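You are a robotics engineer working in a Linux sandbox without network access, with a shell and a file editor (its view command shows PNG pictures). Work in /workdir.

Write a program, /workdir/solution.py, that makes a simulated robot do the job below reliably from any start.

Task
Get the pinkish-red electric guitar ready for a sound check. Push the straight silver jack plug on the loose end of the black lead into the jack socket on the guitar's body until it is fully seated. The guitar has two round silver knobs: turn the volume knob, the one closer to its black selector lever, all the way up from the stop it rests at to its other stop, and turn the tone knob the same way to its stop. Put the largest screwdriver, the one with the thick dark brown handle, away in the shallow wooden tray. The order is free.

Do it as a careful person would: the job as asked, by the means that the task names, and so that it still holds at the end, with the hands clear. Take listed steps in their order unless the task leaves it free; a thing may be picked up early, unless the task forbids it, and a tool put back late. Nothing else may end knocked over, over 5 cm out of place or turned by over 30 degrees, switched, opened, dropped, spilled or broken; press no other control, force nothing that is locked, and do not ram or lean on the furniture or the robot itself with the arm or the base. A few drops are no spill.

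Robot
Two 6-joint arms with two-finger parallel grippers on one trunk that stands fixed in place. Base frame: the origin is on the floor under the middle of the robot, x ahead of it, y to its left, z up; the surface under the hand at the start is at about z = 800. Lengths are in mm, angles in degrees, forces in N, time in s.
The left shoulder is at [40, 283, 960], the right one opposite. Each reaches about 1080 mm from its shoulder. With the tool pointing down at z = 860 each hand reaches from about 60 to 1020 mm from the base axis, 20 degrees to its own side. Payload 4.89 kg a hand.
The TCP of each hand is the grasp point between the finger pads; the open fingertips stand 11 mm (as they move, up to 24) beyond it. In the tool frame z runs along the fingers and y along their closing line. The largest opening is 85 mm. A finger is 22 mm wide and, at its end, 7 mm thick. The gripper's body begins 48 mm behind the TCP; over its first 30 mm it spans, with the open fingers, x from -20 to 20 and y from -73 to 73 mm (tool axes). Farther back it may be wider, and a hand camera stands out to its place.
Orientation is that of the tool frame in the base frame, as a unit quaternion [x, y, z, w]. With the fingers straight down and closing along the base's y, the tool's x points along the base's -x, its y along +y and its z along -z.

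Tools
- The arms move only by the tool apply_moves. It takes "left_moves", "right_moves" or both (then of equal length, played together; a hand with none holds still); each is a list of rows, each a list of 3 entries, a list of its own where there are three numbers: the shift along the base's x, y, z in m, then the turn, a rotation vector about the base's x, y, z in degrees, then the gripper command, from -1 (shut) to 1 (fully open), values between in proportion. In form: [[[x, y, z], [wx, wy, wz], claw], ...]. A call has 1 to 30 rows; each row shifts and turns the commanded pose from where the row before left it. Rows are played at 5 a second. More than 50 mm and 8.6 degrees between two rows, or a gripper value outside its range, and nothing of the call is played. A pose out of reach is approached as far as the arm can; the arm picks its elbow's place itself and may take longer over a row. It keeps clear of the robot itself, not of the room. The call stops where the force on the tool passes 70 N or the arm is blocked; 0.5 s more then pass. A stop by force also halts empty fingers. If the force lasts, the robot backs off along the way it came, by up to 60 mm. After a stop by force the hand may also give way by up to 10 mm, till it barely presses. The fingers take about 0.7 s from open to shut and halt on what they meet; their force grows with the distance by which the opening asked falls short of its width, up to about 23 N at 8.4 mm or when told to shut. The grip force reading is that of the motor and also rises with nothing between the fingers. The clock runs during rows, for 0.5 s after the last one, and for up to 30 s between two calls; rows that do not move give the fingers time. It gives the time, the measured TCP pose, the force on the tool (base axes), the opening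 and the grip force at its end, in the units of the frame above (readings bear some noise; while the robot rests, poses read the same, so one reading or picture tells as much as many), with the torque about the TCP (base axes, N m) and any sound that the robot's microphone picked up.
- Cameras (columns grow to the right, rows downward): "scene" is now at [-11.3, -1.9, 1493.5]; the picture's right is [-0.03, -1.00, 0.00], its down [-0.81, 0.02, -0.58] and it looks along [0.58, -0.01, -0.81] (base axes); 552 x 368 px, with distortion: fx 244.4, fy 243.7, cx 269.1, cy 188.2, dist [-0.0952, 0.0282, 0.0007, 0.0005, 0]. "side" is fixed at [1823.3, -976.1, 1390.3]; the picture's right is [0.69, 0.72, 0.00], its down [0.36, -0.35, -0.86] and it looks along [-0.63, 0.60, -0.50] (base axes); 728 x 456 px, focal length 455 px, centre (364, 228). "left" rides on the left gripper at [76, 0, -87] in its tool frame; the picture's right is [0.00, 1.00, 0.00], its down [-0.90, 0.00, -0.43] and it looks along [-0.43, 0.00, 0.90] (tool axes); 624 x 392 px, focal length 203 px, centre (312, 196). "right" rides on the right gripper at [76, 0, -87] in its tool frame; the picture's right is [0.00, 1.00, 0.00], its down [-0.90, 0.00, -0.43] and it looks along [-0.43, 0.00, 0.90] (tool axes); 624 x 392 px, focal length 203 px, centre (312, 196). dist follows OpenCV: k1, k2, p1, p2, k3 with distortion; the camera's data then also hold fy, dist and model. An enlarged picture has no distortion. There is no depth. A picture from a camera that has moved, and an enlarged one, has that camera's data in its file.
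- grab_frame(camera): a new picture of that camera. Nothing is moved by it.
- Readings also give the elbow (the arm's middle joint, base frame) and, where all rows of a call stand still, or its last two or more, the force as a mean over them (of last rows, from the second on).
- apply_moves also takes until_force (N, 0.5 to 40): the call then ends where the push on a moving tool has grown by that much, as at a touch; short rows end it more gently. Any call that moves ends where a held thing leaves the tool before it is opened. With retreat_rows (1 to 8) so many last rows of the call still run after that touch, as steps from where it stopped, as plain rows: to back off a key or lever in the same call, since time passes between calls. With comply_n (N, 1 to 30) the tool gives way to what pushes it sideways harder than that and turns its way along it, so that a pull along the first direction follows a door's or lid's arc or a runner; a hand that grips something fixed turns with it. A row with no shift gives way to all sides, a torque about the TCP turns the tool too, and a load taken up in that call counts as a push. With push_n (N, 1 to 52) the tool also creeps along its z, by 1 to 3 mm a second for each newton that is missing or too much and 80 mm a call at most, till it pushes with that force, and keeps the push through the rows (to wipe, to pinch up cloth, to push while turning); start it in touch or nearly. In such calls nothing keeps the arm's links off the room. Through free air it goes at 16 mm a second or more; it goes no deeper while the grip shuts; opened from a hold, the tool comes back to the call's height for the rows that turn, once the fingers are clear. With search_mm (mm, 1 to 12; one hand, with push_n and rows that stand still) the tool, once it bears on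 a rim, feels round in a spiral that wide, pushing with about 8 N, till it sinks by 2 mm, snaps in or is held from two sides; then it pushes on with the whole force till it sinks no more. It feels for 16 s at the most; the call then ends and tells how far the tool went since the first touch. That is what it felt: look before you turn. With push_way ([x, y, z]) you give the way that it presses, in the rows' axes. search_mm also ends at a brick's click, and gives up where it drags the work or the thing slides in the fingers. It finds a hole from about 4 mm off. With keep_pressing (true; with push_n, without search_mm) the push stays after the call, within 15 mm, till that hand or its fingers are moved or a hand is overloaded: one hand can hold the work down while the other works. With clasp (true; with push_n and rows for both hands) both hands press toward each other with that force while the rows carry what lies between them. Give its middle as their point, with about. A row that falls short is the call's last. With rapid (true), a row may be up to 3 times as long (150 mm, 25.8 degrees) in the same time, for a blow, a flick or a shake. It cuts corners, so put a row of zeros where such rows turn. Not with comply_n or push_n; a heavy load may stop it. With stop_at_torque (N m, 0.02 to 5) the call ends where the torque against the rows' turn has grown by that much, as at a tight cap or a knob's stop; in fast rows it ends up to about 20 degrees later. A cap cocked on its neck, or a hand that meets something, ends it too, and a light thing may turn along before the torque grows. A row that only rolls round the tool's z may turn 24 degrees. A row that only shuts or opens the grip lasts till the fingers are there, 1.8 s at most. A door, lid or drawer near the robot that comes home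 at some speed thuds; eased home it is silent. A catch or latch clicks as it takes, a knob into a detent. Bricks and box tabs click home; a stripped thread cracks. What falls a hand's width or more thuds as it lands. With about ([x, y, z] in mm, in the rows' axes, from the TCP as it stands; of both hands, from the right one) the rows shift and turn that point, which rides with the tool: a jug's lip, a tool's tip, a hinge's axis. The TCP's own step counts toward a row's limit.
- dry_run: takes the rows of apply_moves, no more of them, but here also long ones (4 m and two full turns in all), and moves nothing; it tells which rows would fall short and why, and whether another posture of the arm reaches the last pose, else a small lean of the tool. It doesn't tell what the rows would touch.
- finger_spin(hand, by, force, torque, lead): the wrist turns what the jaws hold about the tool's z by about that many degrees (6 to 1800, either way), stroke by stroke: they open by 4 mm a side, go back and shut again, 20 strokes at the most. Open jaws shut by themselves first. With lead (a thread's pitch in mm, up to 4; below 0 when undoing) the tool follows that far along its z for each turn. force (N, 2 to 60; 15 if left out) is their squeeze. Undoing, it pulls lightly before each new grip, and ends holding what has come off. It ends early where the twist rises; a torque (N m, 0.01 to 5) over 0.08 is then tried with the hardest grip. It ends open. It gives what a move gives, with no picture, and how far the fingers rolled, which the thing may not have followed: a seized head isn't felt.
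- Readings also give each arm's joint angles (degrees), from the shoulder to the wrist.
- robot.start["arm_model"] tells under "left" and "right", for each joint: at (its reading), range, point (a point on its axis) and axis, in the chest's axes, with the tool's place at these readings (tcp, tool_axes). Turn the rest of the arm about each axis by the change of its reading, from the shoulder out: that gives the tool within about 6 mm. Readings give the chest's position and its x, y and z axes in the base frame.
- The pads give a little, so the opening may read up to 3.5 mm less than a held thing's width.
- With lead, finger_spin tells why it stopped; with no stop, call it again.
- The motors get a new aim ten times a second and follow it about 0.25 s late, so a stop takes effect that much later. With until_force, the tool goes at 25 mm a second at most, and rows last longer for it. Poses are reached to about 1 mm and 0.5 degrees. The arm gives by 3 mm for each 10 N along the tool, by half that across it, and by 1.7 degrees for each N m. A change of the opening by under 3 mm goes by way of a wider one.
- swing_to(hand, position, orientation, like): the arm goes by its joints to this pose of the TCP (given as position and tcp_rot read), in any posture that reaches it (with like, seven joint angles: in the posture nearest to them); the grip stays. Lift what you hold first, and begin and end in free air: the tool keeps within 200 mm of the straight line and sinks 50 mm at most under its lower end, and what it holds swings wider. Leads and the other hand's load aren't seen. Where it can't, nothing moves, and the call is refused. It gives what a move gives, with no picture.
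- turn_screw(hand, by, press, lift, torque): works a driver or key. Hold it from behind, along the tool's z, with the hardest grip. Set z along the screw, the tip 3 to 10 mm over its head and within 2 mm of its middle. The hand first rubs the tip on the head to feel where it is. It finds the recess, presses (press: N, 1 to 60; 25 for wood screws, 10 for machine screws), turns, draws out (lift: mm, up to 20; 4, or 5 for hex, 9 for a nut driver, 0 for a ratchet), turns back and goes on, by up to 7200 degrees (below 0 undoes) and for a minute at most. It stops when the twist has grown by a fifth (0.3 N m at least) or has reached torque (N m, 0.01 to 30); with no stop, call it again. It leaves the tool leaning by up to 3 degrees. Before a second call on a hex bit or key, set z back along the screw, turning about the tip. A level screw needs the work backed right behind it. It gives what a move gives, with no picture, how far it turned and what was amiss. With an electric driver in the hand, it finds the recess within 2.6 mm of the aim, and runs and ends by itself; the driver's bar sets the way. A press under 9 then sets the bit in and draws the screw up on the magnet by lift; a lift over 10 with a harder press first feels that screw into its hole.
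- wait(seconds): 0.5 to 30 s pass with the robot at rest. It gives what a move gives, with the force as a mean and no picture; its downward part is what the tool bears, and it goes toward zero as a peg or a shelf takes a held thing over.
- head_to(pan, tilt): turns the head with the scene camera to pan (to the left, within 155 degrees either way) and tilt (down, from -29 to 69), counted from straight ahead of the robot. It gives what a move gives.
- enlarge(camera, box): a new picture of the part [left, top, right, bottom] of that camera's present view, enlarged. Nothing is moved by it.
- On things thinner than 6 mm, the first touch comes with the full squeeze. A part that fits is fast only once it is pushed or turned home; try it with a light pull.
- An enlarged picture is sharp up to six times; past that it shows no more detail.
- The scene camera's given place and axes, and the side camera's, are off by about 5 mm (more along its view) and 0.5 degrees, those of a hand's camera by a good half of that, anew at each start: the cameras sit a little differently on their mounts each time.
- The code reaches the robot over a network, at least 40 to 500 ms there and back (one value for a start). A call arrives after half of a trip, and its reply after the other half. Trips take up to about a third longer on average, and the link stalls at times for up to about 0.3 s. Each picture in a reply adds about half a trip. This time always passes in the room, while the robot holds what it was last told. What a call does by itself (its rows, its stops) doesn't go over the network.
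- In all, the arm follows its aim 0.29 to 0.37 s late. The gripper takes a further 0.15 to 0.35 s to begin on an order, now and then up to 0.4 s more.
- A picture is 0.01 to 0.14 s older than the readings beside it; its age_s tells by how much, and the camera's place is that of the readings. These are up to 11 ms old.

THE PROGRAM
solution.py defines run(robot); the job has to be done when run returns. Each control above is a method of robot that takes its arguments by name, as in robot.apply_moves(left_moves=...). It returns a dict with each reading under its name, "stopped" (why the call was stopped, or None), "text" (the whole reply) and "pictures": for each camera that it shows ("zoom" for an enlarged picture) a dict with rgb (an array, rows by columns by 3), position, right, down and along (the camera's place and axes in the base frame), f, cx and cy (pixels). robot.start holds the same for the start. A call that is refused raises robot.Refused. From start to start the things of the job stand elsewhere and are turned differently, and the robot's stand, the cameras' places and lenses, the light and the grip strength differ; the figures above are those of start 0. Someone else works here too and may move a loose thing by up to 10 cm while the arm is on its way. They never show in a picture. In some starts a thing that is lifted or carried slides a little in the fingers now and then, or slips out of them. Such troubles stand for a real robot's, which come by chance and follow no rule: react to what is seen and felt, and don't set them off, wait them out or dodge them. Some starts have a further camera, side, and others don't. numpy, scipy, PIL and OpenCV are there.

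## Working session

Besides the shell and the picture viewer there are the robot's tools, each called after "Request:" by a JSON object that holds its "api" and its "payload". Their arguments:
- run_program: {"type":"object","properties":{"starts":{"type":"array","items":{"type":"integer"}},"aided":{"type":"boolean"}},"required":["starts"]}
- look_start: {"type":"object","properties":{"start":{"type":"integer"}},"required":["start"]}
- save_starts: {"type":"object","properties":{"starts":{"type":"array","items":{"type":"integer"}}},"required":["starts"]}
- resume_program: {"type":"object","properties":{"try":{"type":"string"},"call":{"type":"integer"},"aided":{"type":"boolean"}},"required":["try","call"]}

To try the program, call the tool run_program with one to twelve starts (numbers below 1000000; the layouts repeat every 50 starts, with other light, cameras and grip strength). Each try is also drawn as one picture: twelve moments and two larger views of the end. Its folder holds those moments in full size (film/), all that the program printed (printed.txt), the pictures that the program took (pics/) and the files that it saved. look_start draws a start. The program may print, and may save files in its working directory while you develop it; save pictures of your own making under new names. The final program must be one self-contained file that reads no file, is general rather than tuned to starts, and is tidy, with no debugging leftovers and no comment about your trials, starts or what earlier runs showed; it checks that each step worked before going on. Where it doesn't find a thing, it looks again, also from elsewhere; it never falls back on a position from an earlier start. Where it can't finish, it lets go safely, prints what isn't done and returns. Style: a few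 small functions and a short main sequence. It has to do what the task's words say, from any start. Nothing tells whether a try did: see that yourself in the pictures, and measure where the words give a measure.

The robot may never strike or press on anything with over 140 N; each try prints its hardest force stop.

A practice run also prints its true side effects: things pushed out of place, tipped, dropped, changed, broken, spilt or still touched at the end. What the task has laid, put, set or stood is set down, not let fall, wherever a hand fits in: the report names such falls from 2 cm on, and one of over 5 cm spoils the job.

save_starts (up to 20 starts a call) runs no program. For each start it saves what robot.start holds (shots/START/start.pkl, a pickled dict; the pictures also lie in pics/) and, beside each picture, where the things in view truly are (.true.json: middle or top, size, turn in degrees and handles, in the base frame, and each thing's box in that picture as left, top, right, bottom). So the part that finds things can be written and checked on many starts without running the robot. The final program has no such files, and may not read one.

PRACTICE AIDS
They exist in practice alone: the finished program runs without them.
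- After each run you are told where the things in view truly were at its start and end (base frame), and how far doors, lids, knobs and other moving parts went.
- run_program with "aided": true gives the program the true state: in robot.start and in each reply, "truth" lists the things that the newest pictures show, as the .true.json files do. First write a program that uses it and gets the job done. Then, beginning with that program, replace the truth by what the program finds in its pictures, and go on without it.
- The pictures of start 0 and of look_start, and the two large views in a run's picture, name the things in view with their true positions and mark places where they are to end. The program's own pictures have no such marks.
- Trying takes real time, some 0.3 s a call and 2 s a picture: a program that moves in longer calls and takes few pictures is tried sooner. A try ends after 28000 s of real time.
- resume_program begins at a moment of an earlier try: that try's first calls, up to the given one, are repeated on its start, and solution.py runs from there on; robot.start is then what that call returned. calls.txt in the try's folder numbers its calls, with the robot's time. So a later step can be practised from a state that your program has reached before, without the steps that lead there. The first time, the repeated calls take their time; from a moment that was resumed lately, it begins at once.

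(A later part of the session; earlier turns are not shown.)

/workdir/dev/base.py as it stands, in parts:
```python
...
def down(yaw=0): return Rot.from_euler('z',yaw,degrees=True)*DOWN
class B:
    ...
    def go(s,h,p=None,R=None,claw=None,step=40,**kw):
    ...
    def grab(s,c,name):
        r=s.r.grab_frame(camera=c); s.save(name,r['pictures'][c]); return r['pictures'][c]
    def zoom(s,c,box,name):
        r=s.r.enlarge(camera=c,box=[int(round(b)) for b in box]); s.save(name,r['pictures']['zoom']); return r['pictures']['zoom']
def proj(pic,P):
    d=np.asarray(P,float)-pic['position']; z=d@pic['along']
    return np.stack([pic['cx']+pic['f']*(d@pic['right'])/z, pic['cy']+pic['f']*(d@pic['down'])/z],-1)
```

Request:
{"api": "run_program", "payload": {"starts": [0], "aided": true}}

```text
start 0: the program ran to its end; ended at 12 s after 13 calls; force stops 0; side effects: none; picture: runs/003_start0/film.png
truly, at the start (base frame, mm): straight jack plug middle [652.0, -350.0, 806.0], turned -90.0 degrees; electric guitar middle [1166.0, -148.0, 829.0], turned -30.0 degrees; guitar volume knob middle [798.0, -49.0, 853.0], turned to 0.0 degrees (shut 0.0, open 300.0); guitar tone knob middle [770.0, -33.0, 853.0], turned to 150.0 degrees (shut 0.0, open 300.0); large screwdriver middle [920.0, -268.0, 817.0], turned 24.0 degrees; parts tray top [485.0, 155.0, 804.0], turned 3.0 degrees; hex key middle [535.0, 120.0, 806.0], turned 7.0 degrees; parts tray middle [485.0, 155.0, 820.0], turned 3.0 degrees; narrow slotted bit middle [762.0, -448.0, 807.0], turned -107.0 degrees; bit case clasp middle [824.0, -348.0, 815.0], turned to -0.0 degrees (shut 90.0, open 0.0); small cross-head bit middle [776.0, -453.0, 807.0], turned -107.0 degrees; bit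 case lid middle [811.0, -391.0, 805.0], turned to 0.0 degrees (shut 180.0, open 0.0); wide slotted bit middle [790.0, -457.0, 807.0], turned -107.0 degrees; bit case middle [790.0, -459.0, 809.0], turned -107.0 degrees; large cross-head bit middle [805.0, -462.0, 807.0], turned -107.0 degrees; hex bit middle [819.0, -466.0, 807.0], turned -107.0 degrees
truly, at the end (base frame, mm): straight jack plug middle [652.0, -350.0, 806.0], turned -90.0 degrees; electric guitar middle [1166.0, -148.0, 829.0], turned -30.0 degrees; guitar volume knob middle [798.0, -49.0, 853.0], turned to 0.0 degrees (shut 0.0, open 300.0); guitar tone knob middle [770.0, -33.0, 853.0], turned to 150.0 degrees (shut 0.0, open 300.0); large screwdriver middle [920.0, -268.0, 817.0], turned 24.0 degrees; parts tray top [485.0, 155.0, 804.0], turned 3.0 degrees; narrow slotted bit middle [762.0, -448.0, 807.0], turned -107.0 degrees; small cross-head bit middle [776.0, -453.0, 807.0], turned -107.0 degrees; bit case lid middle [811.0, -391.0, 805.0], turned to 0.0 degrees (shut 180.0, open 0.0); bit case clasp middle [824.0, -348.0, 815.0], turned to -0.0 degrees (shut 90.0, open 0.0); wide slotted bit middle [790.0, -457.0, 807.0], turned -107.0 degrees; bit case middle [790.0, -459.0, 809.0], turned -107.0 degrees; large cross-head bit middle [805.0, -462.0, 807.0], turned -107.0 degrees; hex bit middle [819.0, -466.0, 807.0], turned -107.0 degrees; diagonal pliers middle [892.0, -328.0, 805.0], turned -131.0 degrees; diagonal pliers handle middle [910.0, -357.0, 805.0], turned to 0.0 degrees (shut 0.0, open -24.0)
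truly, parts that move: guitar volume knob turns from 0 (shut) to 300 (open) degrees: 0 at the start, 0 to 0 on the way, 0 at the end; guitar tone knob turns from 0 (shut) to 300 (open) degrees: 150 at the start, 150 to 150 on the way, 150 at the end; bit case clasp turns from 90 (shut) to 0 (open) degrees: -0 at the start, -0 to -0 on the way, -0 at the end; bit case lid turns from 180 (shut) to 0 (open) degrees: 0 at the start, 0 to 0 on the way, 0 at the end; pickup selector switch turns from -28 (shut) to 28 (open) degrees: -28 at the start, -28 to -28 on the way, -28 at the end; neck pickup slides from -3 (shut) to 2 (open) mm: -0 at the start, -0 to -0 on the way, -0 at the end; diagonal pliers handle turns from 0 (shut) to -24 (open) degrees: 0 at the start, 0 to 0 on the way, 0 at the end; tuner key slides from 0 (shut) to 2 (open) mm: -0 at the start, -0 to -0 on the way, -0 at the end
, 'size': [50.0, 7.0, 6.0], 'yaw': -107.0, 'tilt': 0, 'foot_top_z': [804.0, 810.0]}]
['Refused', 'start']
go right [ 760. -100. 1000.] -> [760.2, -100.5, 1001.2] None [-0.6, -0.5, 0.1] 85.1 [14.5, 39.2, 0.0, 57.6, 96.8, 90.0, 14.5]
clock: 3.3
left_position: [568.8, 211.1, 1105.8]
left_tcp_rot: [0.0, 1.0, 0.0, 0.0]
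left_contact_force: [0.7, -0.3, -0.8]
left_torque: [0.0, 0.02, 0.02]
left_gripper_width: 85.1
left_finger_force: 0.1
left_joint angles: [8.2, 5.8, 0.0, 89.3, 95.1, 90.0, 8.2]
left_elbow: [101.1, 406.6, 1384.1]
right_position: [760.2, -100.5, 1001.2]
right_tcp_rot: [0.0, 1.0, 0.0, 0.0]
right_contact_force: [-0.6, -0.5, 0.1]
right_torque: [-0.04, -0.02, 0.0]
right_gripper_width: 85.1
right_finger_force: 0.0
right_joint angles: [14.5, 39.2, 0.0, 57.6, 96.8, 90.0, 14.5]
right_elbow: [317.3, -347.6, 1290.0]
right joints allow a turn about the tool's z of: [160.0, -190.0]
chest position: [0.1, 0.2, 960.1]
chest axes: [[1.0, 0.0, 0.0], [0.0, 1.0, 0.0], [0.0, 0.0, 1.0]]
head pan, tilt: [-1.5, 54.4]
dict_keys(['stopped', 'text', 'clock', 'left_position', 'left_tcp_rot', 'left_contact_force', 'left_torque', 'left_gripper_width', 'left_finger_force', 'left_joint angles', 'left_elbow', 'right_position', 'right_tcp_rot', 'right_contact_force', 'right_torque', 'right_gripper_width', 'right_finger_force', 'right_joint angles', 'right_elbow', "right joints allow a turn about the tool's z of", 'chest position', 'chest axes', 'head pan, tilt', 'truth', 'pictures']) dict_keys([])
go right [790. -40. 930.] -> [791.2, -39.5, 928.3] None [-0.8, -0.6, 0.1] 85.1 [18.2, 50.2, 0.0, 48.8, 98.9, 90.1, 18.2]
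{'position': array([ 715.4,  -38.8, 1016.4]), 'right': array([-1.6e-03,  1.0e+00,  4.0e-04]), 'down': array([0.903 , 0.0013, 0.4296]), 'along': array([ 0.4296,  0.001 , -0.903 ]), 'f': 568.2, 'cx': 292.4, 'cy': 268.8, 'age_s': 0.026, 'rgb': (392, 624, 3)}
{'position': array([ 715.4,  -39. , 1016.4]), 'right': array([-1.5e-03,  1.0e+00,  8.0e-04]), 'down': array([0.9029, 0.0011, 0.4298]), 'along': array([ 0.4298,  0.0012, -0.9029]), 'f': 795.5, 'cx': 284.6, 'cy': 297.9, 'age_s': 0.038, 'rgb': (392, 624, 3)}
go right [ 790.  -40. 1000.] -> [790.2, -39.8, 1000.8] None [-0.2, -0.2, 0.3] 85.1 [18.2, 48.9, 0.0, 40.7, 89.6, 90.0, 18.2]
go right [ 900. -270.  950.] -> [899.4, -268.4, 949.6] None [0.1, 0.2, -0.2] 85.1 [1.2, 55.5, 0.0, 35.7, 91.3, 90.0, 1.2]
go right [ 680. -350.  900.] -> [679.1, -351.2, 900.7] None [0.3, 0.4, 0.2] 85.1 [-6.1, 24.1, 0.0, 97.5, 121.8, 89.9, -6.1]
```

```bash
cd /workdir; ls -R runs/003_start0; cat runs/003_start0/calls.txt; cd runs/003_start0; cat > /workdir/dev/mont.py <<'E'
import sys,cv2,numpy as np
out=sys.argv[1]; cols=int(sys.argv[2]); sc=float(sys.argv[3])
ims=[cv2.imread(f) for f in sys.argv[4:]]
ims=[cv2.resize(i,None,fx=sc,fy=sc,interpolation=cv2.INTER_CUBIC if sc>=1 else cv2.INTER_AREA) for i in ims]
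H=max(i.shape[0] for i in ims); W=max(i.shape[1] for i in ims)
rows=(len(ims)+cols-1)//cols
M=np.zeros((rows*H,cols*W,3),np.uint8)
for k,i in enumerate(ims):
    r,c=divmod(k,cols); M[r*H:r*H+i.shape[0],c*W:c*W+i.shape[1]]=i
    cv2.putText(M,sys.argv[4+k][-28:],(c*W+3,r*H+12),0,0.4,(0,255,255),1)
cv2.imwrite(out,M)
E
F=$(dirname $(find . -name g1.png)); python3 /workdir/dev/mont.py /workdir/dev/m.png 2 1.3 $F/g1.png $F/g1z.png $F/g1zz.png $F/s1z.png $F/p1z.png $F/scz.png
```

```text
runs/003_start0:
calls.txt
film
film.png
g1.pkl
g1.png
g1z.pkl
g1z.png
g1zz.pkl
g1zz.png
p1.pkl
p1.png
p1z.pkl
p1z.png
pics
printed.txt
s1.pkl
s1.png
s1z.pkl
s1z.png
scz.pkl
scz.png
solution.py

runs/003_start0/film:
00_0s.png
01_0s.png
02_5s.png
03_5s.png
04_5s.png
05_5s.png
06_12s.png
07_12s.png
08_12s.png
09_12s.png
10_12s.png
11_12s.png

runs/003_start0/pics:
000_left.json
000_left.png
000_right.json
000_right.png
000_scene.json
000_scene.png
000_side.json
000_side.png
003_right.json
003_right.png
004_zoom.json
004_zoom.png
005_zoom.json
005_zoom.png
009_right.json
009_right.png
010_zoom.json
010_zoom.png
013_right.json
013_right.png
014_zoom.json
014_zoom.png
015_zoom.json
015_zoom.png
1 3.3 s apply_moves
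2 4.7 s apply_moves
3 4.8 s grab_frame
4 4.9 s enlarge
5 5.1 s enlarge
6 6.4 s apply_moves
7 9.4 s apply_moves
8 9.5 s grab_frame
9 9.7 s enlarge
10 11.7 s apply_moves
11 11.8 s grab_frame
12 12.0 s enlarge
13 12.2 s enlarge
```

View /workdir/dev/m.png

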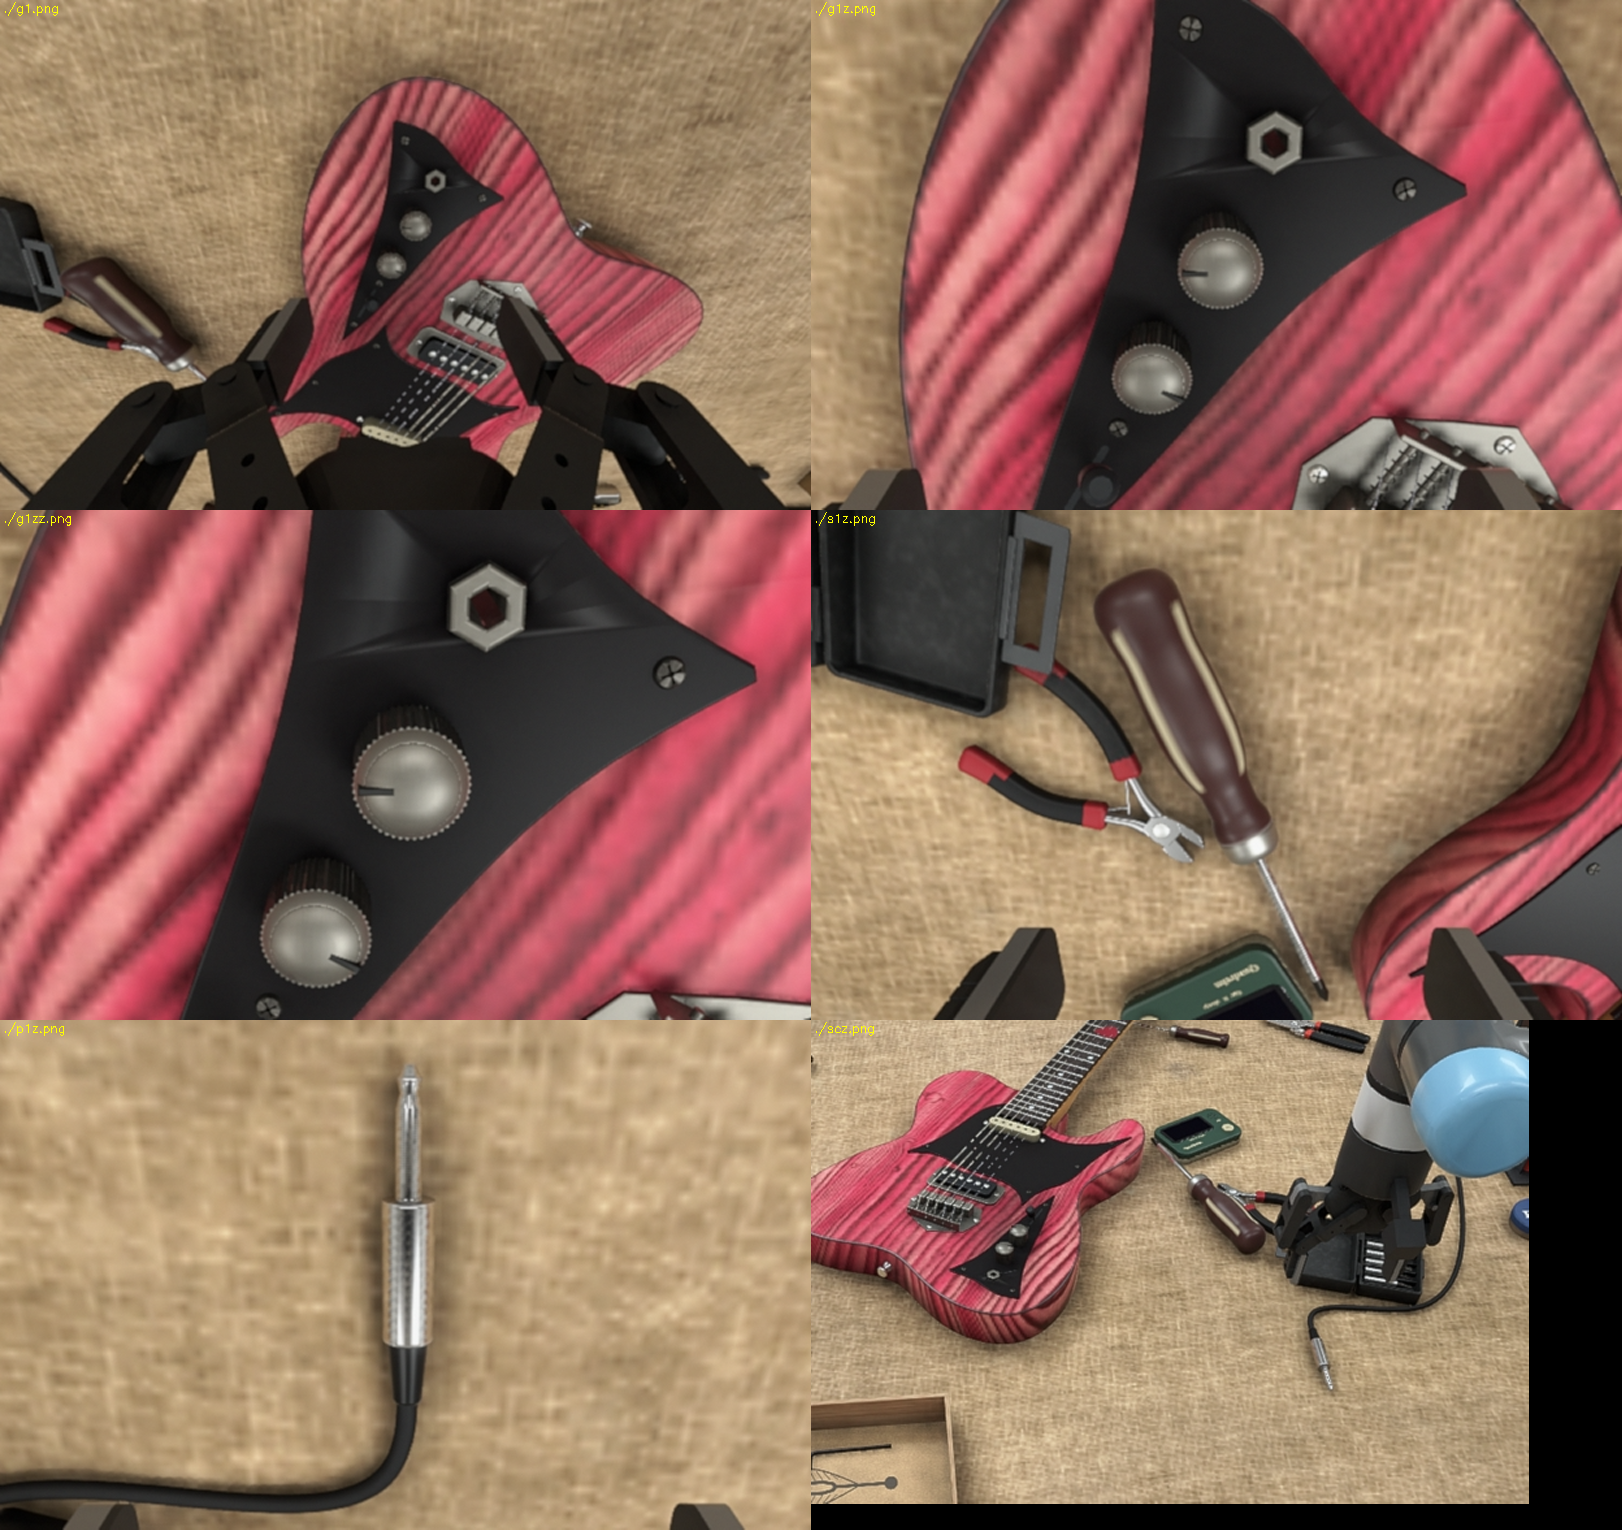

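```bash
cd /workdir; cat dev/base.py > solution.py; cat >> solution.py <<'E'
def T(r,name):
    return [t for t in r['truth'] if t['name']==name]
def run(robot):
    b=B(robot)
    S=np.array([742,-20,847.])
    for i,(p,yaw) in enumerate([([818,-20,900],0),([850,-20,900],0),([742,-20,900],0),([742,-20,900],90),([742,60,900],90),([742,-20,900],-90)]):
        b.go('right',p,down(yaw))
        pic=b.grab('right',f'v{i}')
        u,v=proj(pic,S)
        b.zoom('right',[u-52,v-33,u+52,v+33],f'z{i}')
    # volume knob
    K=np.array([798,-49,0.])
    b.go('right',[798,-49,920],down(150),claw=-0.3)
    b.go('right',[798,-49,920],down(150))
    b.go('right',[798,-49,876],down(150),until_force=8)
    b.go('right',[798,-49,876],down(150))
    pic=b.grab('right','k0')
    b.zoom('right',[312-80,200,312+80,300],'k0z')
    r=b.last=robot.apply_moves(right_moves=[[[0,0,0],[0,0,0],-1]]); b.claw['right']=-1
    print(r['text'])
    for i in range(17):
        r=b.last=robot.apply_moves(right_moves=[[[0,0,0],[0,0,-10],-1]]*2,stop_at_torque=0.15)
        print(i,r['clock'],r['stopped'],r['right_position'],round(Rot.from_quat(r['right_tcp_rot']).as_euler('zyx',degrees=True)[0],1),r['right_contact_force'],r['right_torque'],r['right_gripper_width'],r['right_joint angles'][-1],[t['now'] for t in r['truth'] if 'knob' in t['name']])
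        if r['stopped']: print(r['text']); break
    r=b.last=robot.apply_moves(right_moves=[[[0,0,0],[0,0,0],-0.35]]); b.claw['right']=-0.35
    b.go('right',[798,-49,920])
    pic=b.grab('right','k1')
E
```

```text
(no output)
```

Request:
{"api": "run_program", "payload": {"starts": [0], "aided": true}}

```text
start 0: the program ran to its end; ended at 44 s after 45 calls; force stops 0; side effects: none; picture: runs/004_start0/film.png
truly, at the start (base frame, mm): straight jack plug middle [652.0, -350.0, 806.0], turned -90.0 degrees; electric guitar middle [1166.0, -148.0, 829.0], turned -30.0 degrees; guitar volume knob middle [798.0, -49.0, 853.0], turned to 0.0 degrees (shut 0.0, open 300.0); guitar tone knob middle [770.0, -33.0, 853.0], turned to 150.0 degrees (shut 0.0, open 300.0); large screwdriver middle [920.0, -268.0, 817.0], turned 24.0 degrees; parts tray top [485.0, 155.0, 804.0], turned 3.0 degrees; hex key middle [535.0, 120.0, 806.0], turned 7.0 degrees; parts tray middle [485.0, 155.0, 820.0], turned 3.0 degrees; narrow slotted bit middle [762.0, -448.0, 807.0], turned -107.0 degrees; bit case clasp middle [824.0, -348.0, 815.0], turned to -0.0 degrees (shut 90.0, open 0.0); small cross-head bit middle [776.0, -453.0, 807.0], turned -107.0 degrees; bit case lid middle [811.0, -391.0, 805.0], turned to 0.0 degrees (shut 180.0, open 0.0); wide slotted bit middle [790.0, -457.0, 807.0], turned -107.0 degrees; bit case middle [790.0, -459.0, 809.0], turned -107.0 degrees; large cross-head bit middle [805.0, -462.0, 807.0], turned -107.0 degrees; hex bit middle [819.0, -466.0, 807.0], turned -107.0 degrees
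truly, at the end (base frame, mm): straight jack plug middle [652.0, -350.0, 806.0], turned -90.0 degrees; electric guitar middle [1166.0, -148.0, 829.0], turned -30.0 degrees; guitar volume knob middle [798.0, -49.0, 853.0], turned to 0.0 degrees (shut 0.0, open 300.0); guitar tone knob middle [770.0, -33.0, 853.0], turned to 150.0 degrees (shut 0.0, open 300.0); large screwdriver middle [920.0, -268.0, 817.0], turned 24.0 degrees; parts tray top [485.0, 155.0, 804.0], turned 3.0 degrees; pickup selector switch middle [828.0, -63.0, 858.0], turned to -28.0 degrees (shut -28.0, open 28.0); neck pickup middle [997.0, -53.0, 848.0], slid to -0.0 (shut -3.0, open 2.0); hex key middle [535.0, 120.0, 806.0], turned 7.0 degrees; parts tray middle [485.0, 155.0, 820.0], turned 3.0 degrees; diagonal pliers middle [892.0, -328.0, 805.0], turned -131.0 degrees; bit case clasp middle [824.0, -348.0, 815.0], turned to -0.0 degrees (shut 90.0, open 0.0); diagonal pliers handle middle [910.0, -357.0, 805.0], turned to 0.0 degrees (shut 0.0, open -24.0); guitar tuner middle [1039.0, -284.0, 808.0], turned -60.0 degrees; bit case lid middle [811.0, -391.0, 805.0], turned to 0.0 degrees (shut 180.0, open 0.0); narrow slotted bit middle [762.0, -448.0, 807.0], turned -107.0 degrees
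truly, parts that move: guitar volume knob turns from 0 (shut) to 300 (open) degrees: 0 at the start, 0 to 0 on the way, 0 at the end; guitar tone knob turns from 0 (shut) to 300 (open) degrees: 150 at the start, 150 to 150 on the way, 150 at the end; bit case clasp turns from 90 (shut) to 0 (open) degrees: -0 at the start, -0 to -0 on the way, -0 at the end; bit case lid turns from 180 (shut) to 0 (open) degrees: 0 at the start, 0 to 0 on the way, 0 at the end; pickup selector switch turns from -28 (shut) to 28 (open) degrees: -28 at the start, -28 to -28 on the way, -28 at the end; neck pickup slides from -3 (shut) to 2 (open) mm: -0 at the start, -0 to -0 on the way, -0 at the end; diagonal pliers handle turns from 0 (shut) to -24 (open) degrees: 0 at the start, 0 to 0 on the way, 0 at the end; treble side pickup screw turns from -1800 (shut) to 1800 (open) degrees: -0 at the start, -0 to -0 on the way, -0 at the end
t_gripper_width: 85.1
left_finger_force: 0.0
left_joint angles: [8.2, 5.8, 0.0, 89.4, 95.1, 90.0, 8.2]
left_elbow: [101.1, 406.6, 1384.1]
right_position: [775.5, -39.9, 910.2]
right_tcp_rot: [0.98, 0.199, 0.001, -0.007]
right_contact_force: [-0.3, 0.3, 0.7]
right_mean force: [0.03, -0.1, -0.09]
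right_torque: [0.02, -0.03, -0.03]
right_gripper_width: 0.0
right_finger_force: 18.1
right_joint angles: [18.2, 48.1, 0.0, 55.5, 103.9, 89.2, 175.3]
right_elbow: [357.3, -314.0, 1242.7]
right joints allow a turn about the tool's z of: [0.0, -350.0]
chest position: [0.1, 0.2, 960.1]
chest axes: [[1.0, 0.0, 0.0], [0.0, 1.0, 0.0], [0.0, 0.0, 1.0]]
head pan, tilt: [-1.5, 54.4]
0 25.3 None [775.4, -41.1, 910.4] -23.0 [-0.7, -0.1, 0.0] [0.01, -0.02, 0.0] 0.0 175.3 [0.0, 150.0]
1 26.2 None [775.4, -41.0, 910.3] -23.0 [0.0, 0.4, -0.3] [0.0, 0.0, -0.02] 0.0 175.3 [0.0, 150.0]
2 27.2 None [776.6, -41.9, 910.1] -22.8 [-0.2, 0.2, -0.5] [-0.01, -0.02, 0.01] 0.0 175.1 [0.0, 150.0]
3 28.2 None [776.3, -42.9, 910.4] -22.8 [0.3, -0.6, 0.2] [0.01, 0.01, -0.03] 0.0 175.1 [0.0, 150.0]
4 29.1 None [776.5, -43.4, 910.2] -22.5 [0.2, 1.1, 0.2] [-0.02, 0.01, 0.02] 0.0 175.3 [0.0, 150.0]
5 30.1 None [776.4, -43.3, 909.9] -22.5 [1.0, 0.3, -0.8] [0.02, -0.01, 0.0] 0.0 175.3 [0.0, 150.0]
6 31.0 None [776.2, -44.5, 910.0] -22.5 [-0.6, -0.2, 0.3] [-0.01, -0.01, 0.04] 0.0 175.2 [0.0, 150.0]
7 32.0 None [776.9, -45.2, 910.3] -22.5 [0.0, 0.6, 0.0] [0.04, 0.0, 0.0] 0.0 175.2 [0.0, 150.0]
8 33.0 None [777.1, -46.1, 910.0] -22.1 [-0.5, -0.5, 0.0] [0.03, -0.03, 0.0] 0.0 175.4 [0.0, 150.0]
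9 33.9 None [777.2, -46.8, 910.0] -22.1 [0.2, 0.8, 0.2] [0.02, 0.04, -0.01] 0.0 175.3 [0.0, 150.0]
10 34.9 None [777.2, -46.8, 910.0] -22.1 [0.3, 0.0, 0.2] [-0.03, -0.03, -0.01] 0.0 175.3 [0.0, 150.0]
11 35.9 None [778.2, -48.1, 910.0] -22.1 [-0.6, 0.3, 0.0] [-0.02, -0.01, -0.04] 0.0 175.2 [0.0, 150.0]
12 36.8 None [778.2, -48.1, 910.1] -22.3 [0.4, -0.6, 0.4] [-0.01, -0.01, 0.0] 0.0 175.1 [0.0, 150.0]
13 37.8 None [778.2, -49.0, 910.4] -21.7 [-0.6, 0.3, -0.2] [0.01, -0.03, 0.02] 0.0 175.5 [0.0, 150.0]
14 38.7 None [778.2, -48.9, 910.4] -21.7 [0.2, 0.8, -0.2] [0.03, 0.01, 0.0] 0.0 175.5 [0.0, 150.0]
15 39.7 None [777.9, -50.0, 910.3] -21.7 [-0.8, -0.4, -0.4] [-0.03, 0.0, 0.01] 0.0 175.4 [0.0, 150.0]
16 40.7 None [778.3, -51.1, 909.5] -21.7 [-0.6, 0.5, 0.2] [0.02, -0.02, -0.03] 0.0 175.2 [0.0, 150.0]
go right [798. -49. 920.] -> [797.5, -49.1, 920.2] None [-0.7, 0.3, 0.4] 28.2 [16.6, 50.4, 0.0, 49.7, 100.0, 87.5, 175.0]
```

```bash
cd /workdir/runs/004_start0; python3 /workdir/dev/mont.py /workdir/dev/m.png 3 0.9 z0.png z1.png z2.png z3.png z4.png z5.png; head -c 1500 printed.txt
```

```text
go right [818. -20. 900.] -> [818.7, -19.8, 899.3] None [-0.5, -0.3, 0.0] 85.1 [18.8, 57.5, 0.0, 39.3, 96.7, 90.1, 18.9]
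go right [850. -20. 900.] -> [849.5, -19.6, 899.6] None [0.2, 1.2, 0.2] 85.1 [18.2, 64.3, 0.0, 26.0, 90.3, 90.0, 18.2]
go right [742. -20. 900.] -> [742.7, -20.7, 900.9] None [-0.5, -0.5, -0.7] 85.1 [20.6, 45.6, 0.0, 61.5, 107.3, 90.0, 20.6]
go right [742. -20. 900.] -> [741.3, -18.8, 899.6] None [0.5, -0.3, 0.5] 85.1 [20.8, 45.8, 0.0, 61.1, 106.8, 90.2, -69.2]
go right [742.  60. 900.] -> [741.4, 59.6, 899.8] None [0.3, 0.4, 0.2] 85.1 [25.8, 52.6, 0.0, 48.5, 101.1, 89.8, -64.1]
go right [742. -20. 900.] -> [741.9, -20.0, 900.0] None [-1.0, 0.7, 0.0] 85.1 [20.6, 45.8, 0.0, 61.1, 106.8, 89.8, 110.4]
go right [798. -49. 920.] -> [773.7, -37.2, 910.2] None [-0.4, -1.1, 1.1] 30.0 [18.6, 48.2, 0.0, 55.2, 103.5, 89.6, 175.3]
go right [798. -49. 920.] -> [774.8, -38.1, 910.2] None [0.1, -0.4, 0.2] 30.0 [18.5, 48.3, 0.0, 55.1, 103.5, 89.6, 175.1]
go right [798. -49. 876.] -> [774.7, -39.4, 910.0] None [0.2, 0.5, 0.3] 30.0 [18.4, 48.2, 0.0, 55.3, 103.6, 89.6, 175.5]
go right [798. -49. 876.] -> [775.6, -40.1, 910.0] None [0.2, -0.5, 1.0] 30.0 [18.3, 48.2, 0.0, 55.2, 103.5, 89.6, 175.5]
clock: 24.3
left_position: [568.7, 211.3, 1105.8]
left_tcp_rot: [0.0, 1.0, 0.0, 0.0]
left_contact_force: [0.0, -0.1, -0.9]
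left_mean force: [0.02, 0.04, 0.14]
left_torque: [0.0, -0.02, -0.04]
left_gripper_width: 85.1
left_finger_force: 0.0
left_joint angles: [8.2, 5.8, 0.0, 89.4, 95.1
```

View /workdir/dev/m.png

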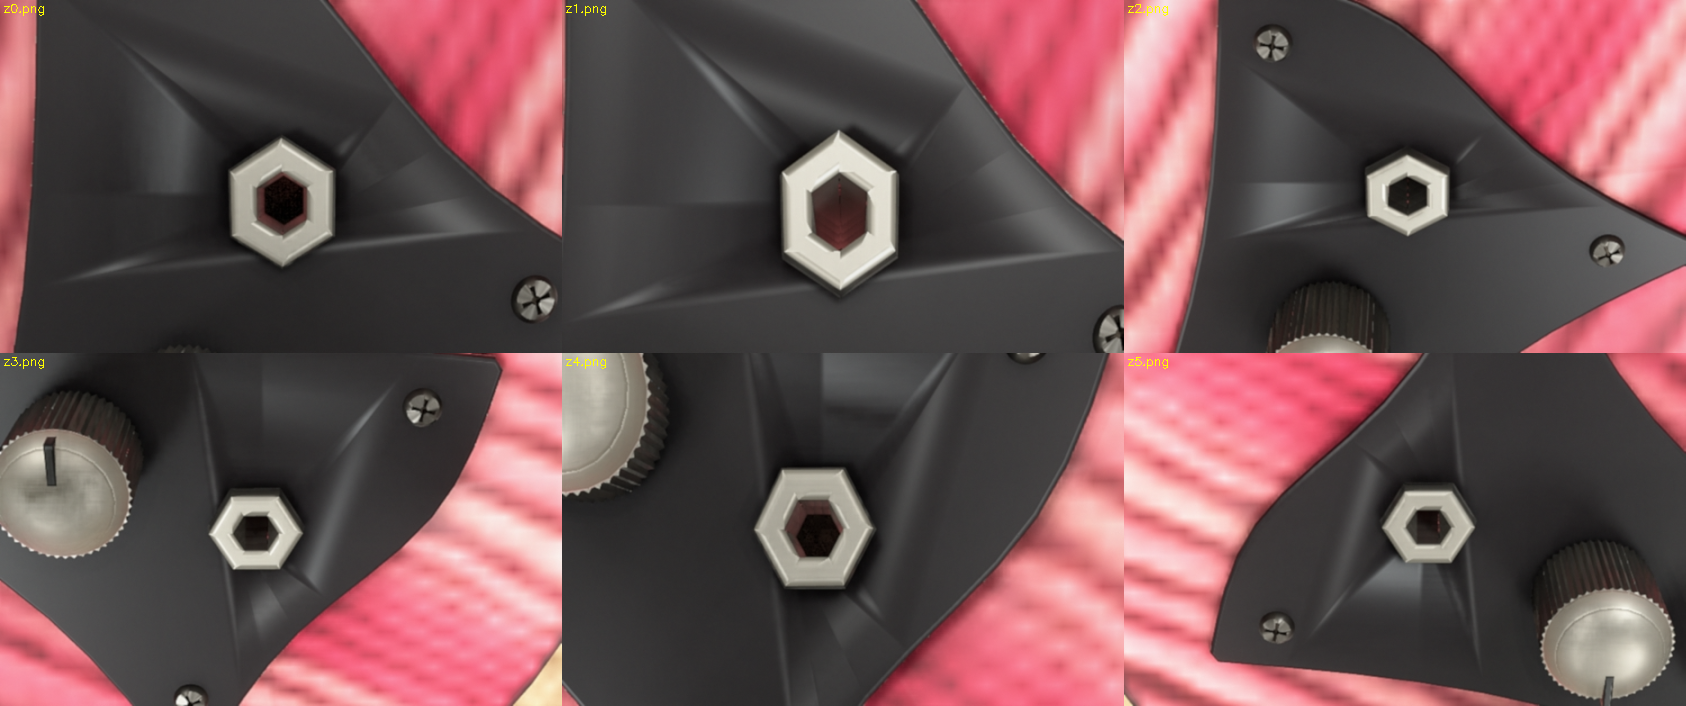

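```bash
cd /workdir/runs/004_start0; cat > /workdir/dev/tri.py <<'E'
import pickle,numpy as np,cv2
rays=[]
for i in range(6):
    p=pickle.load(open(f'z{i}.pkl','rb')); im=p['rgb'].astype(float)
    m=((im.min(2)>90)&(im.max(2)-im.min(2)<40)).astype(np.uint8)
    n,l,st,c=cv2.connectedComponentsWithStats(m)
    k=min([k for k in range(1,n) if st[k,4]>1500],key=lambda k:np.hypot(*(c[k]-[312,210])))
    hull=cv2.convexHull(np.argwhere(l==k)[:,::-1].astype(np.int32))[:,0].astype(float)
    d=p['along']+np.outer((hull[:,0]-p['cx'])/p['f'],p['right'])+np.outer((hull[:,1]-p['cy'])/p['f'],p['down'])
    P=p['position']+d*((847-p['position'][2])/d[:,2])[:,None]
    M=cv2.moments(P[:,:2].astype(np.float32)); C=np.array([M['m10']/M['m00'],M['m01']/M['m00'],847])
    print(i,p['position'],p['f'],p['cx'],p['cy'],C.round(2),'AF',np.sqrt(M['m00']/0.866).round(2))
    d=C-p['position']; rays.append((p['position'],d/np.linalg.norm(d)))
def tri(rays):
    A=sum(np.eye(3)-np.outer(d,d) for o,d in rays); b=sum((np.eye(3)-np.outer(d,d))@o for o,d in rays); return np.linalg.solve(A,b)
print(tri(rays),tri(rays[:3]),tri(rays[3:5]))
E
python3 /workdir/dev/tri.py
```

```text
0 [742.8 -19.  986.6] 1205.4 323.9 778.1 [744.82 -20.13 847.  ] AF 11.8
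1 [774.2 -19.3 987.5] 1205.4 317.9 1152.2 [744.84 -20.21 847.  ] AF 11.88
2 [666.9 -20.  988.7] 1205.4 317.9 148.5 [745.2  -20.07 847.  ] AF 11.93
3 [741.9 -93.9 987.8] 1205.4 312.0 148.5 [745.44 -19.83 847.  ] AF 11.96
4 [742.5 -16.4 987.6] 1205.4 312.0 819.6 [745.64 -20.29 847.  ] AF 11.81
5 [742.7  56.8 988.1] 1205.4 317.9 124.7 [743.73 -22.27 847.  ] AF 14.59
[744.85197917 -20.39799651 848.63691061] [744.89173959 -20.13227249 847.50671831] [745.5195952  -20.26855413 847.84226247]
```

```bash
cd /workdir; cat > dev/base.py <<'E'
import numpy as np, cv2, pickle
from scipy.spatial.transform import Rotation as Rot
DOWN = Rot.from_quat([0,1,0,0])
def att(yaw=0,pitch=0):
    # pitch>0: fingers swing towards the camera side (tool +x)
    return Rot.from_euler('z',yaw,degrees=True)*DOWN*Rot.from_euler('y',pitch,degrees=True)
def T(r,name):
    return [t for t in r['truth'] if t['name']==name]
class B:
    def __init__(s,robot):
        s.r=robot; s.last=robot.start; s.claw={'left':1,'right':1}; s.n=0
    def pose(s,h): return np.array(s.last[h+'_position'],float), Rot.from_quat(s.last[h+'_tcp_rot'])
    def angles(s,h):
        p,R=s.pose(h); M=R.as_matrix(); y=M[:,1]
        yaw=np.degrees(np.arctan2(-y[0],y[1])); j=s.last[h+'_joint angles']
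        ref=(j[0]-j[6])*(1 if h=='right' else -1)
        yaw=ref+(yaw-ref+180)%360-180
        return yaw,np.degrees(np.arctan2(M[2,0],-M[2,2]))
    def go(s,h,p=None,yaw=None,pitch=None,claw=None,step=40,turn=8,**kw):
        p0,R0=s.pose(h); y0,t0=s.angles(h)
        p=p0 if p is None else np.array(p,float); yaw=y0 if yaw is None else yaw; pitch=t0 if pitch is None else pitch
        if claw is not None: s.claw[h]=claw
        d=p-p0
        n=int(max(1,np.ceil(np.linalg.norm(d)/step),np.ceil(np.hypot(yaw-y0,pitch-t0)/turn)))
        Rs=[R0]+[att(y0+(yaw-y0)*k/n,t0+(pitch-t0)*k/n) for k in range(1,n+1)]
        rows=[[list(d/n/1000),list((Rs[k+1]*Rs[k].inv()).as_rotvec(degrees=True)),s.claw[h]] for k in range(n)]
        for i in range(0,n,30):
            s.last=s.r.apply_moves(**{h+'_moves':rows[i:i+30]},**kw)
            if s.last['stopped']: break
        s.show(h,f'go {np.round(p,1)} {yaw:.0f} {pitch:.0f}')
        return s.last
    def show(s,h,tag=''):
        r=s.last
        print(tag,'t',r['clock'],r[h+'_position'],np.round(s.angles(h),1),r['stopped'],'F',r[h+'_contact_force'],'M',r[h+'_torque'],'w',r[h+'_gripper_width'],r[h+'_finger_force'],'j',r[h+'_joint angles'],[l for l in r['text'].split('\n') if 'sound' in l or 'hear' in l])
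    def grip(s,h,c):
        s.claw[h]=c; s.last=s.r.apply_moves(**{h+'_moves':[[[0,0,0],[0,0,0],c]]}); s.show(h,'grip')
    def save(s,name,pic):
        pickle.dump(pic,open(name+'.pkl','wb')); cv2.imwrite(name+'.png',pic['rgb'][...,::-1])
    def grab(s,c,name):
        r=s.r.grab_frame(camera=c); s.save(name,r['pictures'][c]); s.seen=r; return r['pictures'][c]
    def zoom(s,c,box,name):
        r=s.r.enlarge(camera=c,box=[int(round(b)) for b in box]); s.save(name,r['pictures']['zoom']); s.seen=r; return r['pictures']['zoom']
def proj(pic,P):
    d=np.asarray(P,float)-pic['position']; z=d@pic['along']
    return np.stack([pic['cx']+pic['f']*(d@pic['right'])/z, pic['cy']+pic['f']*(d@pic['down'])/z],-1)
E
cat dev/base.py > solution.py; cat >> solution.py <<'E'
def knob(b,robot,K,yaw0,name):
    b.go('right',[*K,920],yaw0,0,claw=-0.35)
    b.go('right',[*K,890],yaw0,0)
    b.go('right',[*K,876],yaw0,0,until_force=8)
    b.go('right',[*K,876],yaw0,0)
    pic=b.grab('right',name)
    b.zoom('right',[312-80,200,312+80,300],name+'z')
    b.grip('right',-1)
    for i in range(17):
        r=b.last=robot.apply_moves(right_moves=[[[0,0,0],[0,0,-7],-1]]*3,stop_at_torque=0.15)
        b.show('right',str([t['now'] for t in r['truth'] if 'knob' in t['name']]))
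        if r['stopped']: print(r['text'][:200]); break
    b.zoom('right',[312-80,200,312+80,300],name+'y')
    b.grip('right',-0.4)
    b.go('right',[*K,920])
def run(robot):
    b=B(robot)
    b.go('right',[798,-49,960],160,0)
    knob(b,robot,[798,-49],180,'k0')
    knob(b,robot,[770,-33],150,'k1')
    b.go('right',[830,-40,920],0,0)
    pic=b.grab('right','k2')
    r=robot.dry_run(right_moves=[[[-0.3,0.5,0],[0,0,0],1]]); print(r)
    r=robot.dry_run(right_moves=[[[-0.3,0.1,0],[0,0,0],1]]); print(r)
E
```

```text
(no output)
```

Request:
{"api": "run_program", "payload": {"starts": [0], "aided": true}}

```text
start 0: the program ran to its end; ended at 68 s after 51 calls; force stops 0; side effects: none; picture: runs/005_start0/film.png
truly, at the start (base frame, mm): straight jack plug middle [652.0, -350.0, 806.0], turned -90.0 degrees; electric guitar middle [1166.0, -148.0, 829.0], turned -30.0 degrees; guitar volume knob middle [798.0, -49.0, 853.0], turned to 0.0 degrees (shut 0.0, open 300.0); guitar tone knob middle [770.0, -33.0, 853.0], turned to 150.0 degrees (shut 0.0, open 300.0); large screwdriver middle [920.0, -268.0, 817.0], turned 24.0 degrees; parts tray top [485.0, 155.0, 804.0], turned 3.0 degrees; hex key middle [535.0, 120.0, 806.0], turned 7.0 degrees; parts tray middle [485.0, 155.0, 820.0], turned 3.0 degrees; narrow slotted bit middle [762.0, -448.0, 807.0], turned -107.0 degrees; bit case clasp middle [824.0, -348.0, 815.0], turned to -0.0 degrees (shut 90.0, open 0.0); small cross-head bit middle [776.0, -453.0, 807.0], turned -107.0 degrees; bit case lid middle [811.0, -391.0, 805.0], turned to 0.0 degrees (shut 180.0, open 0.0); wide slotted bit middle [790.0, -457.0, 807.0], turned -107.0 degrees; bit case middle [790.0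, -459.0, 809.0], turned -107.0 degrees; large cross-head bit middle [805.0, -462.0, 807.0], turned -107.0 degrees; hex bit middle [819.0, -466.0, 807.0], turned -107.0 degrees
truly, at the end (base frame, mm): straight jack plug middle [652.0, -350.0, 806.0], turned -90.0 degrees; electric guitar middle [1166.0, -148.0, 829.0], turned -30.0 degrees; guitar volume knob middle [798.0, -49.0, 853.0], turned to 300.0 degrees (shut 0.0, open 300.0); guitar tone knob middle [770.0, -33.0, 853.0], turned to 293.1 degrees (shut 0.0, open 300.0); large screwdriver middle [920.0, -268.0, 817.0], turned 24.0 degrees; parts tray top [485.0, 155.0, 804.0], turned 3.0 degrees; pickup selector switch middle [827.0, -63.0, 858.0], turned to -28.0 degrees (shut -28.0, open 28.0); neck pickup middle [997.0, -53.0, 848.0], slid to -0.0 (shut -3.0, open 2.0); hex key middle [535.0, 120.0, 806.0], turned 7.0 degrees; parts tray middle [485.0, 155.0, 820.0], turned 3.0 degrees; diagonal pliers middle [892.0, -328.0, 805.0], turned -131.0 degrees; bit case clasp middle [824.0, -348.0, 815.0], turned to -0.0 degrees (shut 90.0, open 0.0); guitar tuner middle [1039.0, -284.0, 808.0], turned -60.0 degrees; diagonal pliers handle middle [910.0, -357.0, 805.0], turned to 0.0 degrees (shut 0.0, open -24.0); tuner key middle [1041.0, -321.0, 817.0], slid to -0.0 (shut 0.0, open 2.0); bit case lid middle [811.0, -391.0, 805.0], turned to 0.0 degrees (shut 180.0, open 0.0)
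truly, parts that move: guitar volume knob turns from 0 (shut) to 300 (open) degrees: 0 at the start, 0 to 300 on the way, 300 at the end; guitar tone knob turns from 0 (shut) to 300 (open) degrees: 150 at the start, 147.9 to 295.6 on the way, 293.1 at the end; bit case clasp turns from 90 (shut) to 0 (open) degrees: -0 at the start, -0 to -0 on the way, -0 at the end; bit case lid turns from 180 (shut) to 0 (open) degrees: 0 at the start, 0 to 0 on the way, 0 at the end; pickup selector switch turns from -28 (shut) to 28 (open) degrees: -28 at the start, -28 to -28 on the way, -28 at the end; neck pickup slides from -3 (shut) to 2 (open) mm: -0 at the start, -0 to -0 on the way, -0 at the end; diagonal pliers handle turns from 0 (shut) to -24 (open) degrees: 0 at the start, 0 to 0 on the way, 0 at the end; tuner key slides from 0 (shut) to 2 (open) mm: -0 at the start, -0 to -0 on the way, -0 at the end
0.0, 'tilt': 0, 'foot_top_z': [800.0, 858.0]}, {'name': 'guitar volume knob', 'centre': [798.0, -49.0, 853.0], 'handles': [[798.0, -49.0, 855.0]], 'moves': 'turns', 'axis': [0.0, 0.0, -1.0], 'pivot': [798.0, -49.0, 845.0], 'now': 300.0, 'shut_open': [0.0, 300.0]}, {'name': 'guitar tone knob', 'centre': [770.0, -33.0, 853.0], 'handles': [[770.0, -33.0, 855.0]], 'moves': 'turns', 'axis': [0.0, 0.0, -1.0], 'pivot': [770.0, -33.0, 845.0], 'now': 293.1, 'shut_open': [0.0, 300.0]}, {'name': 'large screwdriver', 'centre': [920.0, -268.0, 817.0], 'size': [225.0, 34.0, 34.0], 'yaw': 24.0, 'tilt': 13, 'foot_top_z': [796.0, 837.0]}, {'name': 'parts tray', 'top': [485.0, 155.0, 804.0], 'size': [174.0, 254.0], 'yaw': 3.0}, {'name': 'pickup selector switch', 'centre': [827.0, -63.0, 858.0], 'handles': [[827.0, -63.0, 860.0]], 'moves': 'turns', 'axis': [0.5, 0.87, 0.0], 'pivot': [839.0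, -70.0, 834.0], 'now': -28.0, 'shut_open': [-28.0, 28.0]}, {'name': 'neck pickup', 'centre': [997.0, -53.0, 848.0], 'moves': 'slides', 'axis': [0.0, 0.0, 1.0], 'now': -0.0, 'shut_open': [-3.0, 2.0]}, {'name': 'hex key', 'centre': [535.0, 120.0, 806.0], 'size': [38.0, 81.0, 5.0], 'yaw': 7.0, 'tilt': 0, 'foot_top_z': [803.0, 809.0]}, {'name': 'parts tray', 'centre': [485.0, 155.0, 820.0], 'size': [190.0, 270.0, 40.0], 'yaw': 3.0, 'tilt': 0, 'foot_top_z': [800.0, 840.0]}, {'name': 'diagonal pliers', 'centre': [892.0, -328.0, 805.0], 'size': [116.0, 42.0, 10.0], 'yaw': -131.0, 'tilt': 0, 'foot_top_z': [800.0, 810.0]}, {'name': 'bit case clasp', 'centre': [824.0, -348.0, 815.0], 'handles': [[826.0, -340.0, 815.0]], 'moves': 'turns', 'axis': [0.96, -0.29, 0.0], 'pivot': [821.0, -359.0, 815.0], 'now': -0.0, 'shut_open': [90.0, 0.0]}, {'name': 'guitar tuner', 'centre': [1039.0, -284.0, 808.0], 'size': [99.0, 66.0, 16.0], 'yaw': -60.0, 'tilt': 0, 'foot_top_z': [800.0, 816.0]}, {'name': 'diagonal pliers handle', 'centre': [910.0, -357.0, 805.0], 'handles': [[909.0, -370.0, 805.0]], 'moves': 'turns', 'axis': [0.0, 0.0, 1.0], 'pivot': [925.0, -308.0, 805.0], 'now': 0.0, 'shut_open': [0.0, -24.0]}, {'name': 'tuner key', 'centre': [1041.0, -321.0, 817.0], 'handles': [[1041.0, -321.0, 818.0]], 'moves': 'slides', 'axis': [0.0, 0.0, -1.0], 'now': -0.0, 'shut_open': [0.0, 2.0]}, {'name': 'bit case lid', 'centre': [811.0, -391.0, 805.0], 'handles': [[820.0, -360.0, 816.0]], 'moves': 'turns', 'axis': [0.96, -0.29, 0.0], 'pivot': [801.0, -424.0, 818.0], 'now': 0.0, 'shut_open': [180.0, 0.0]}], 'pictures': {}}
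```

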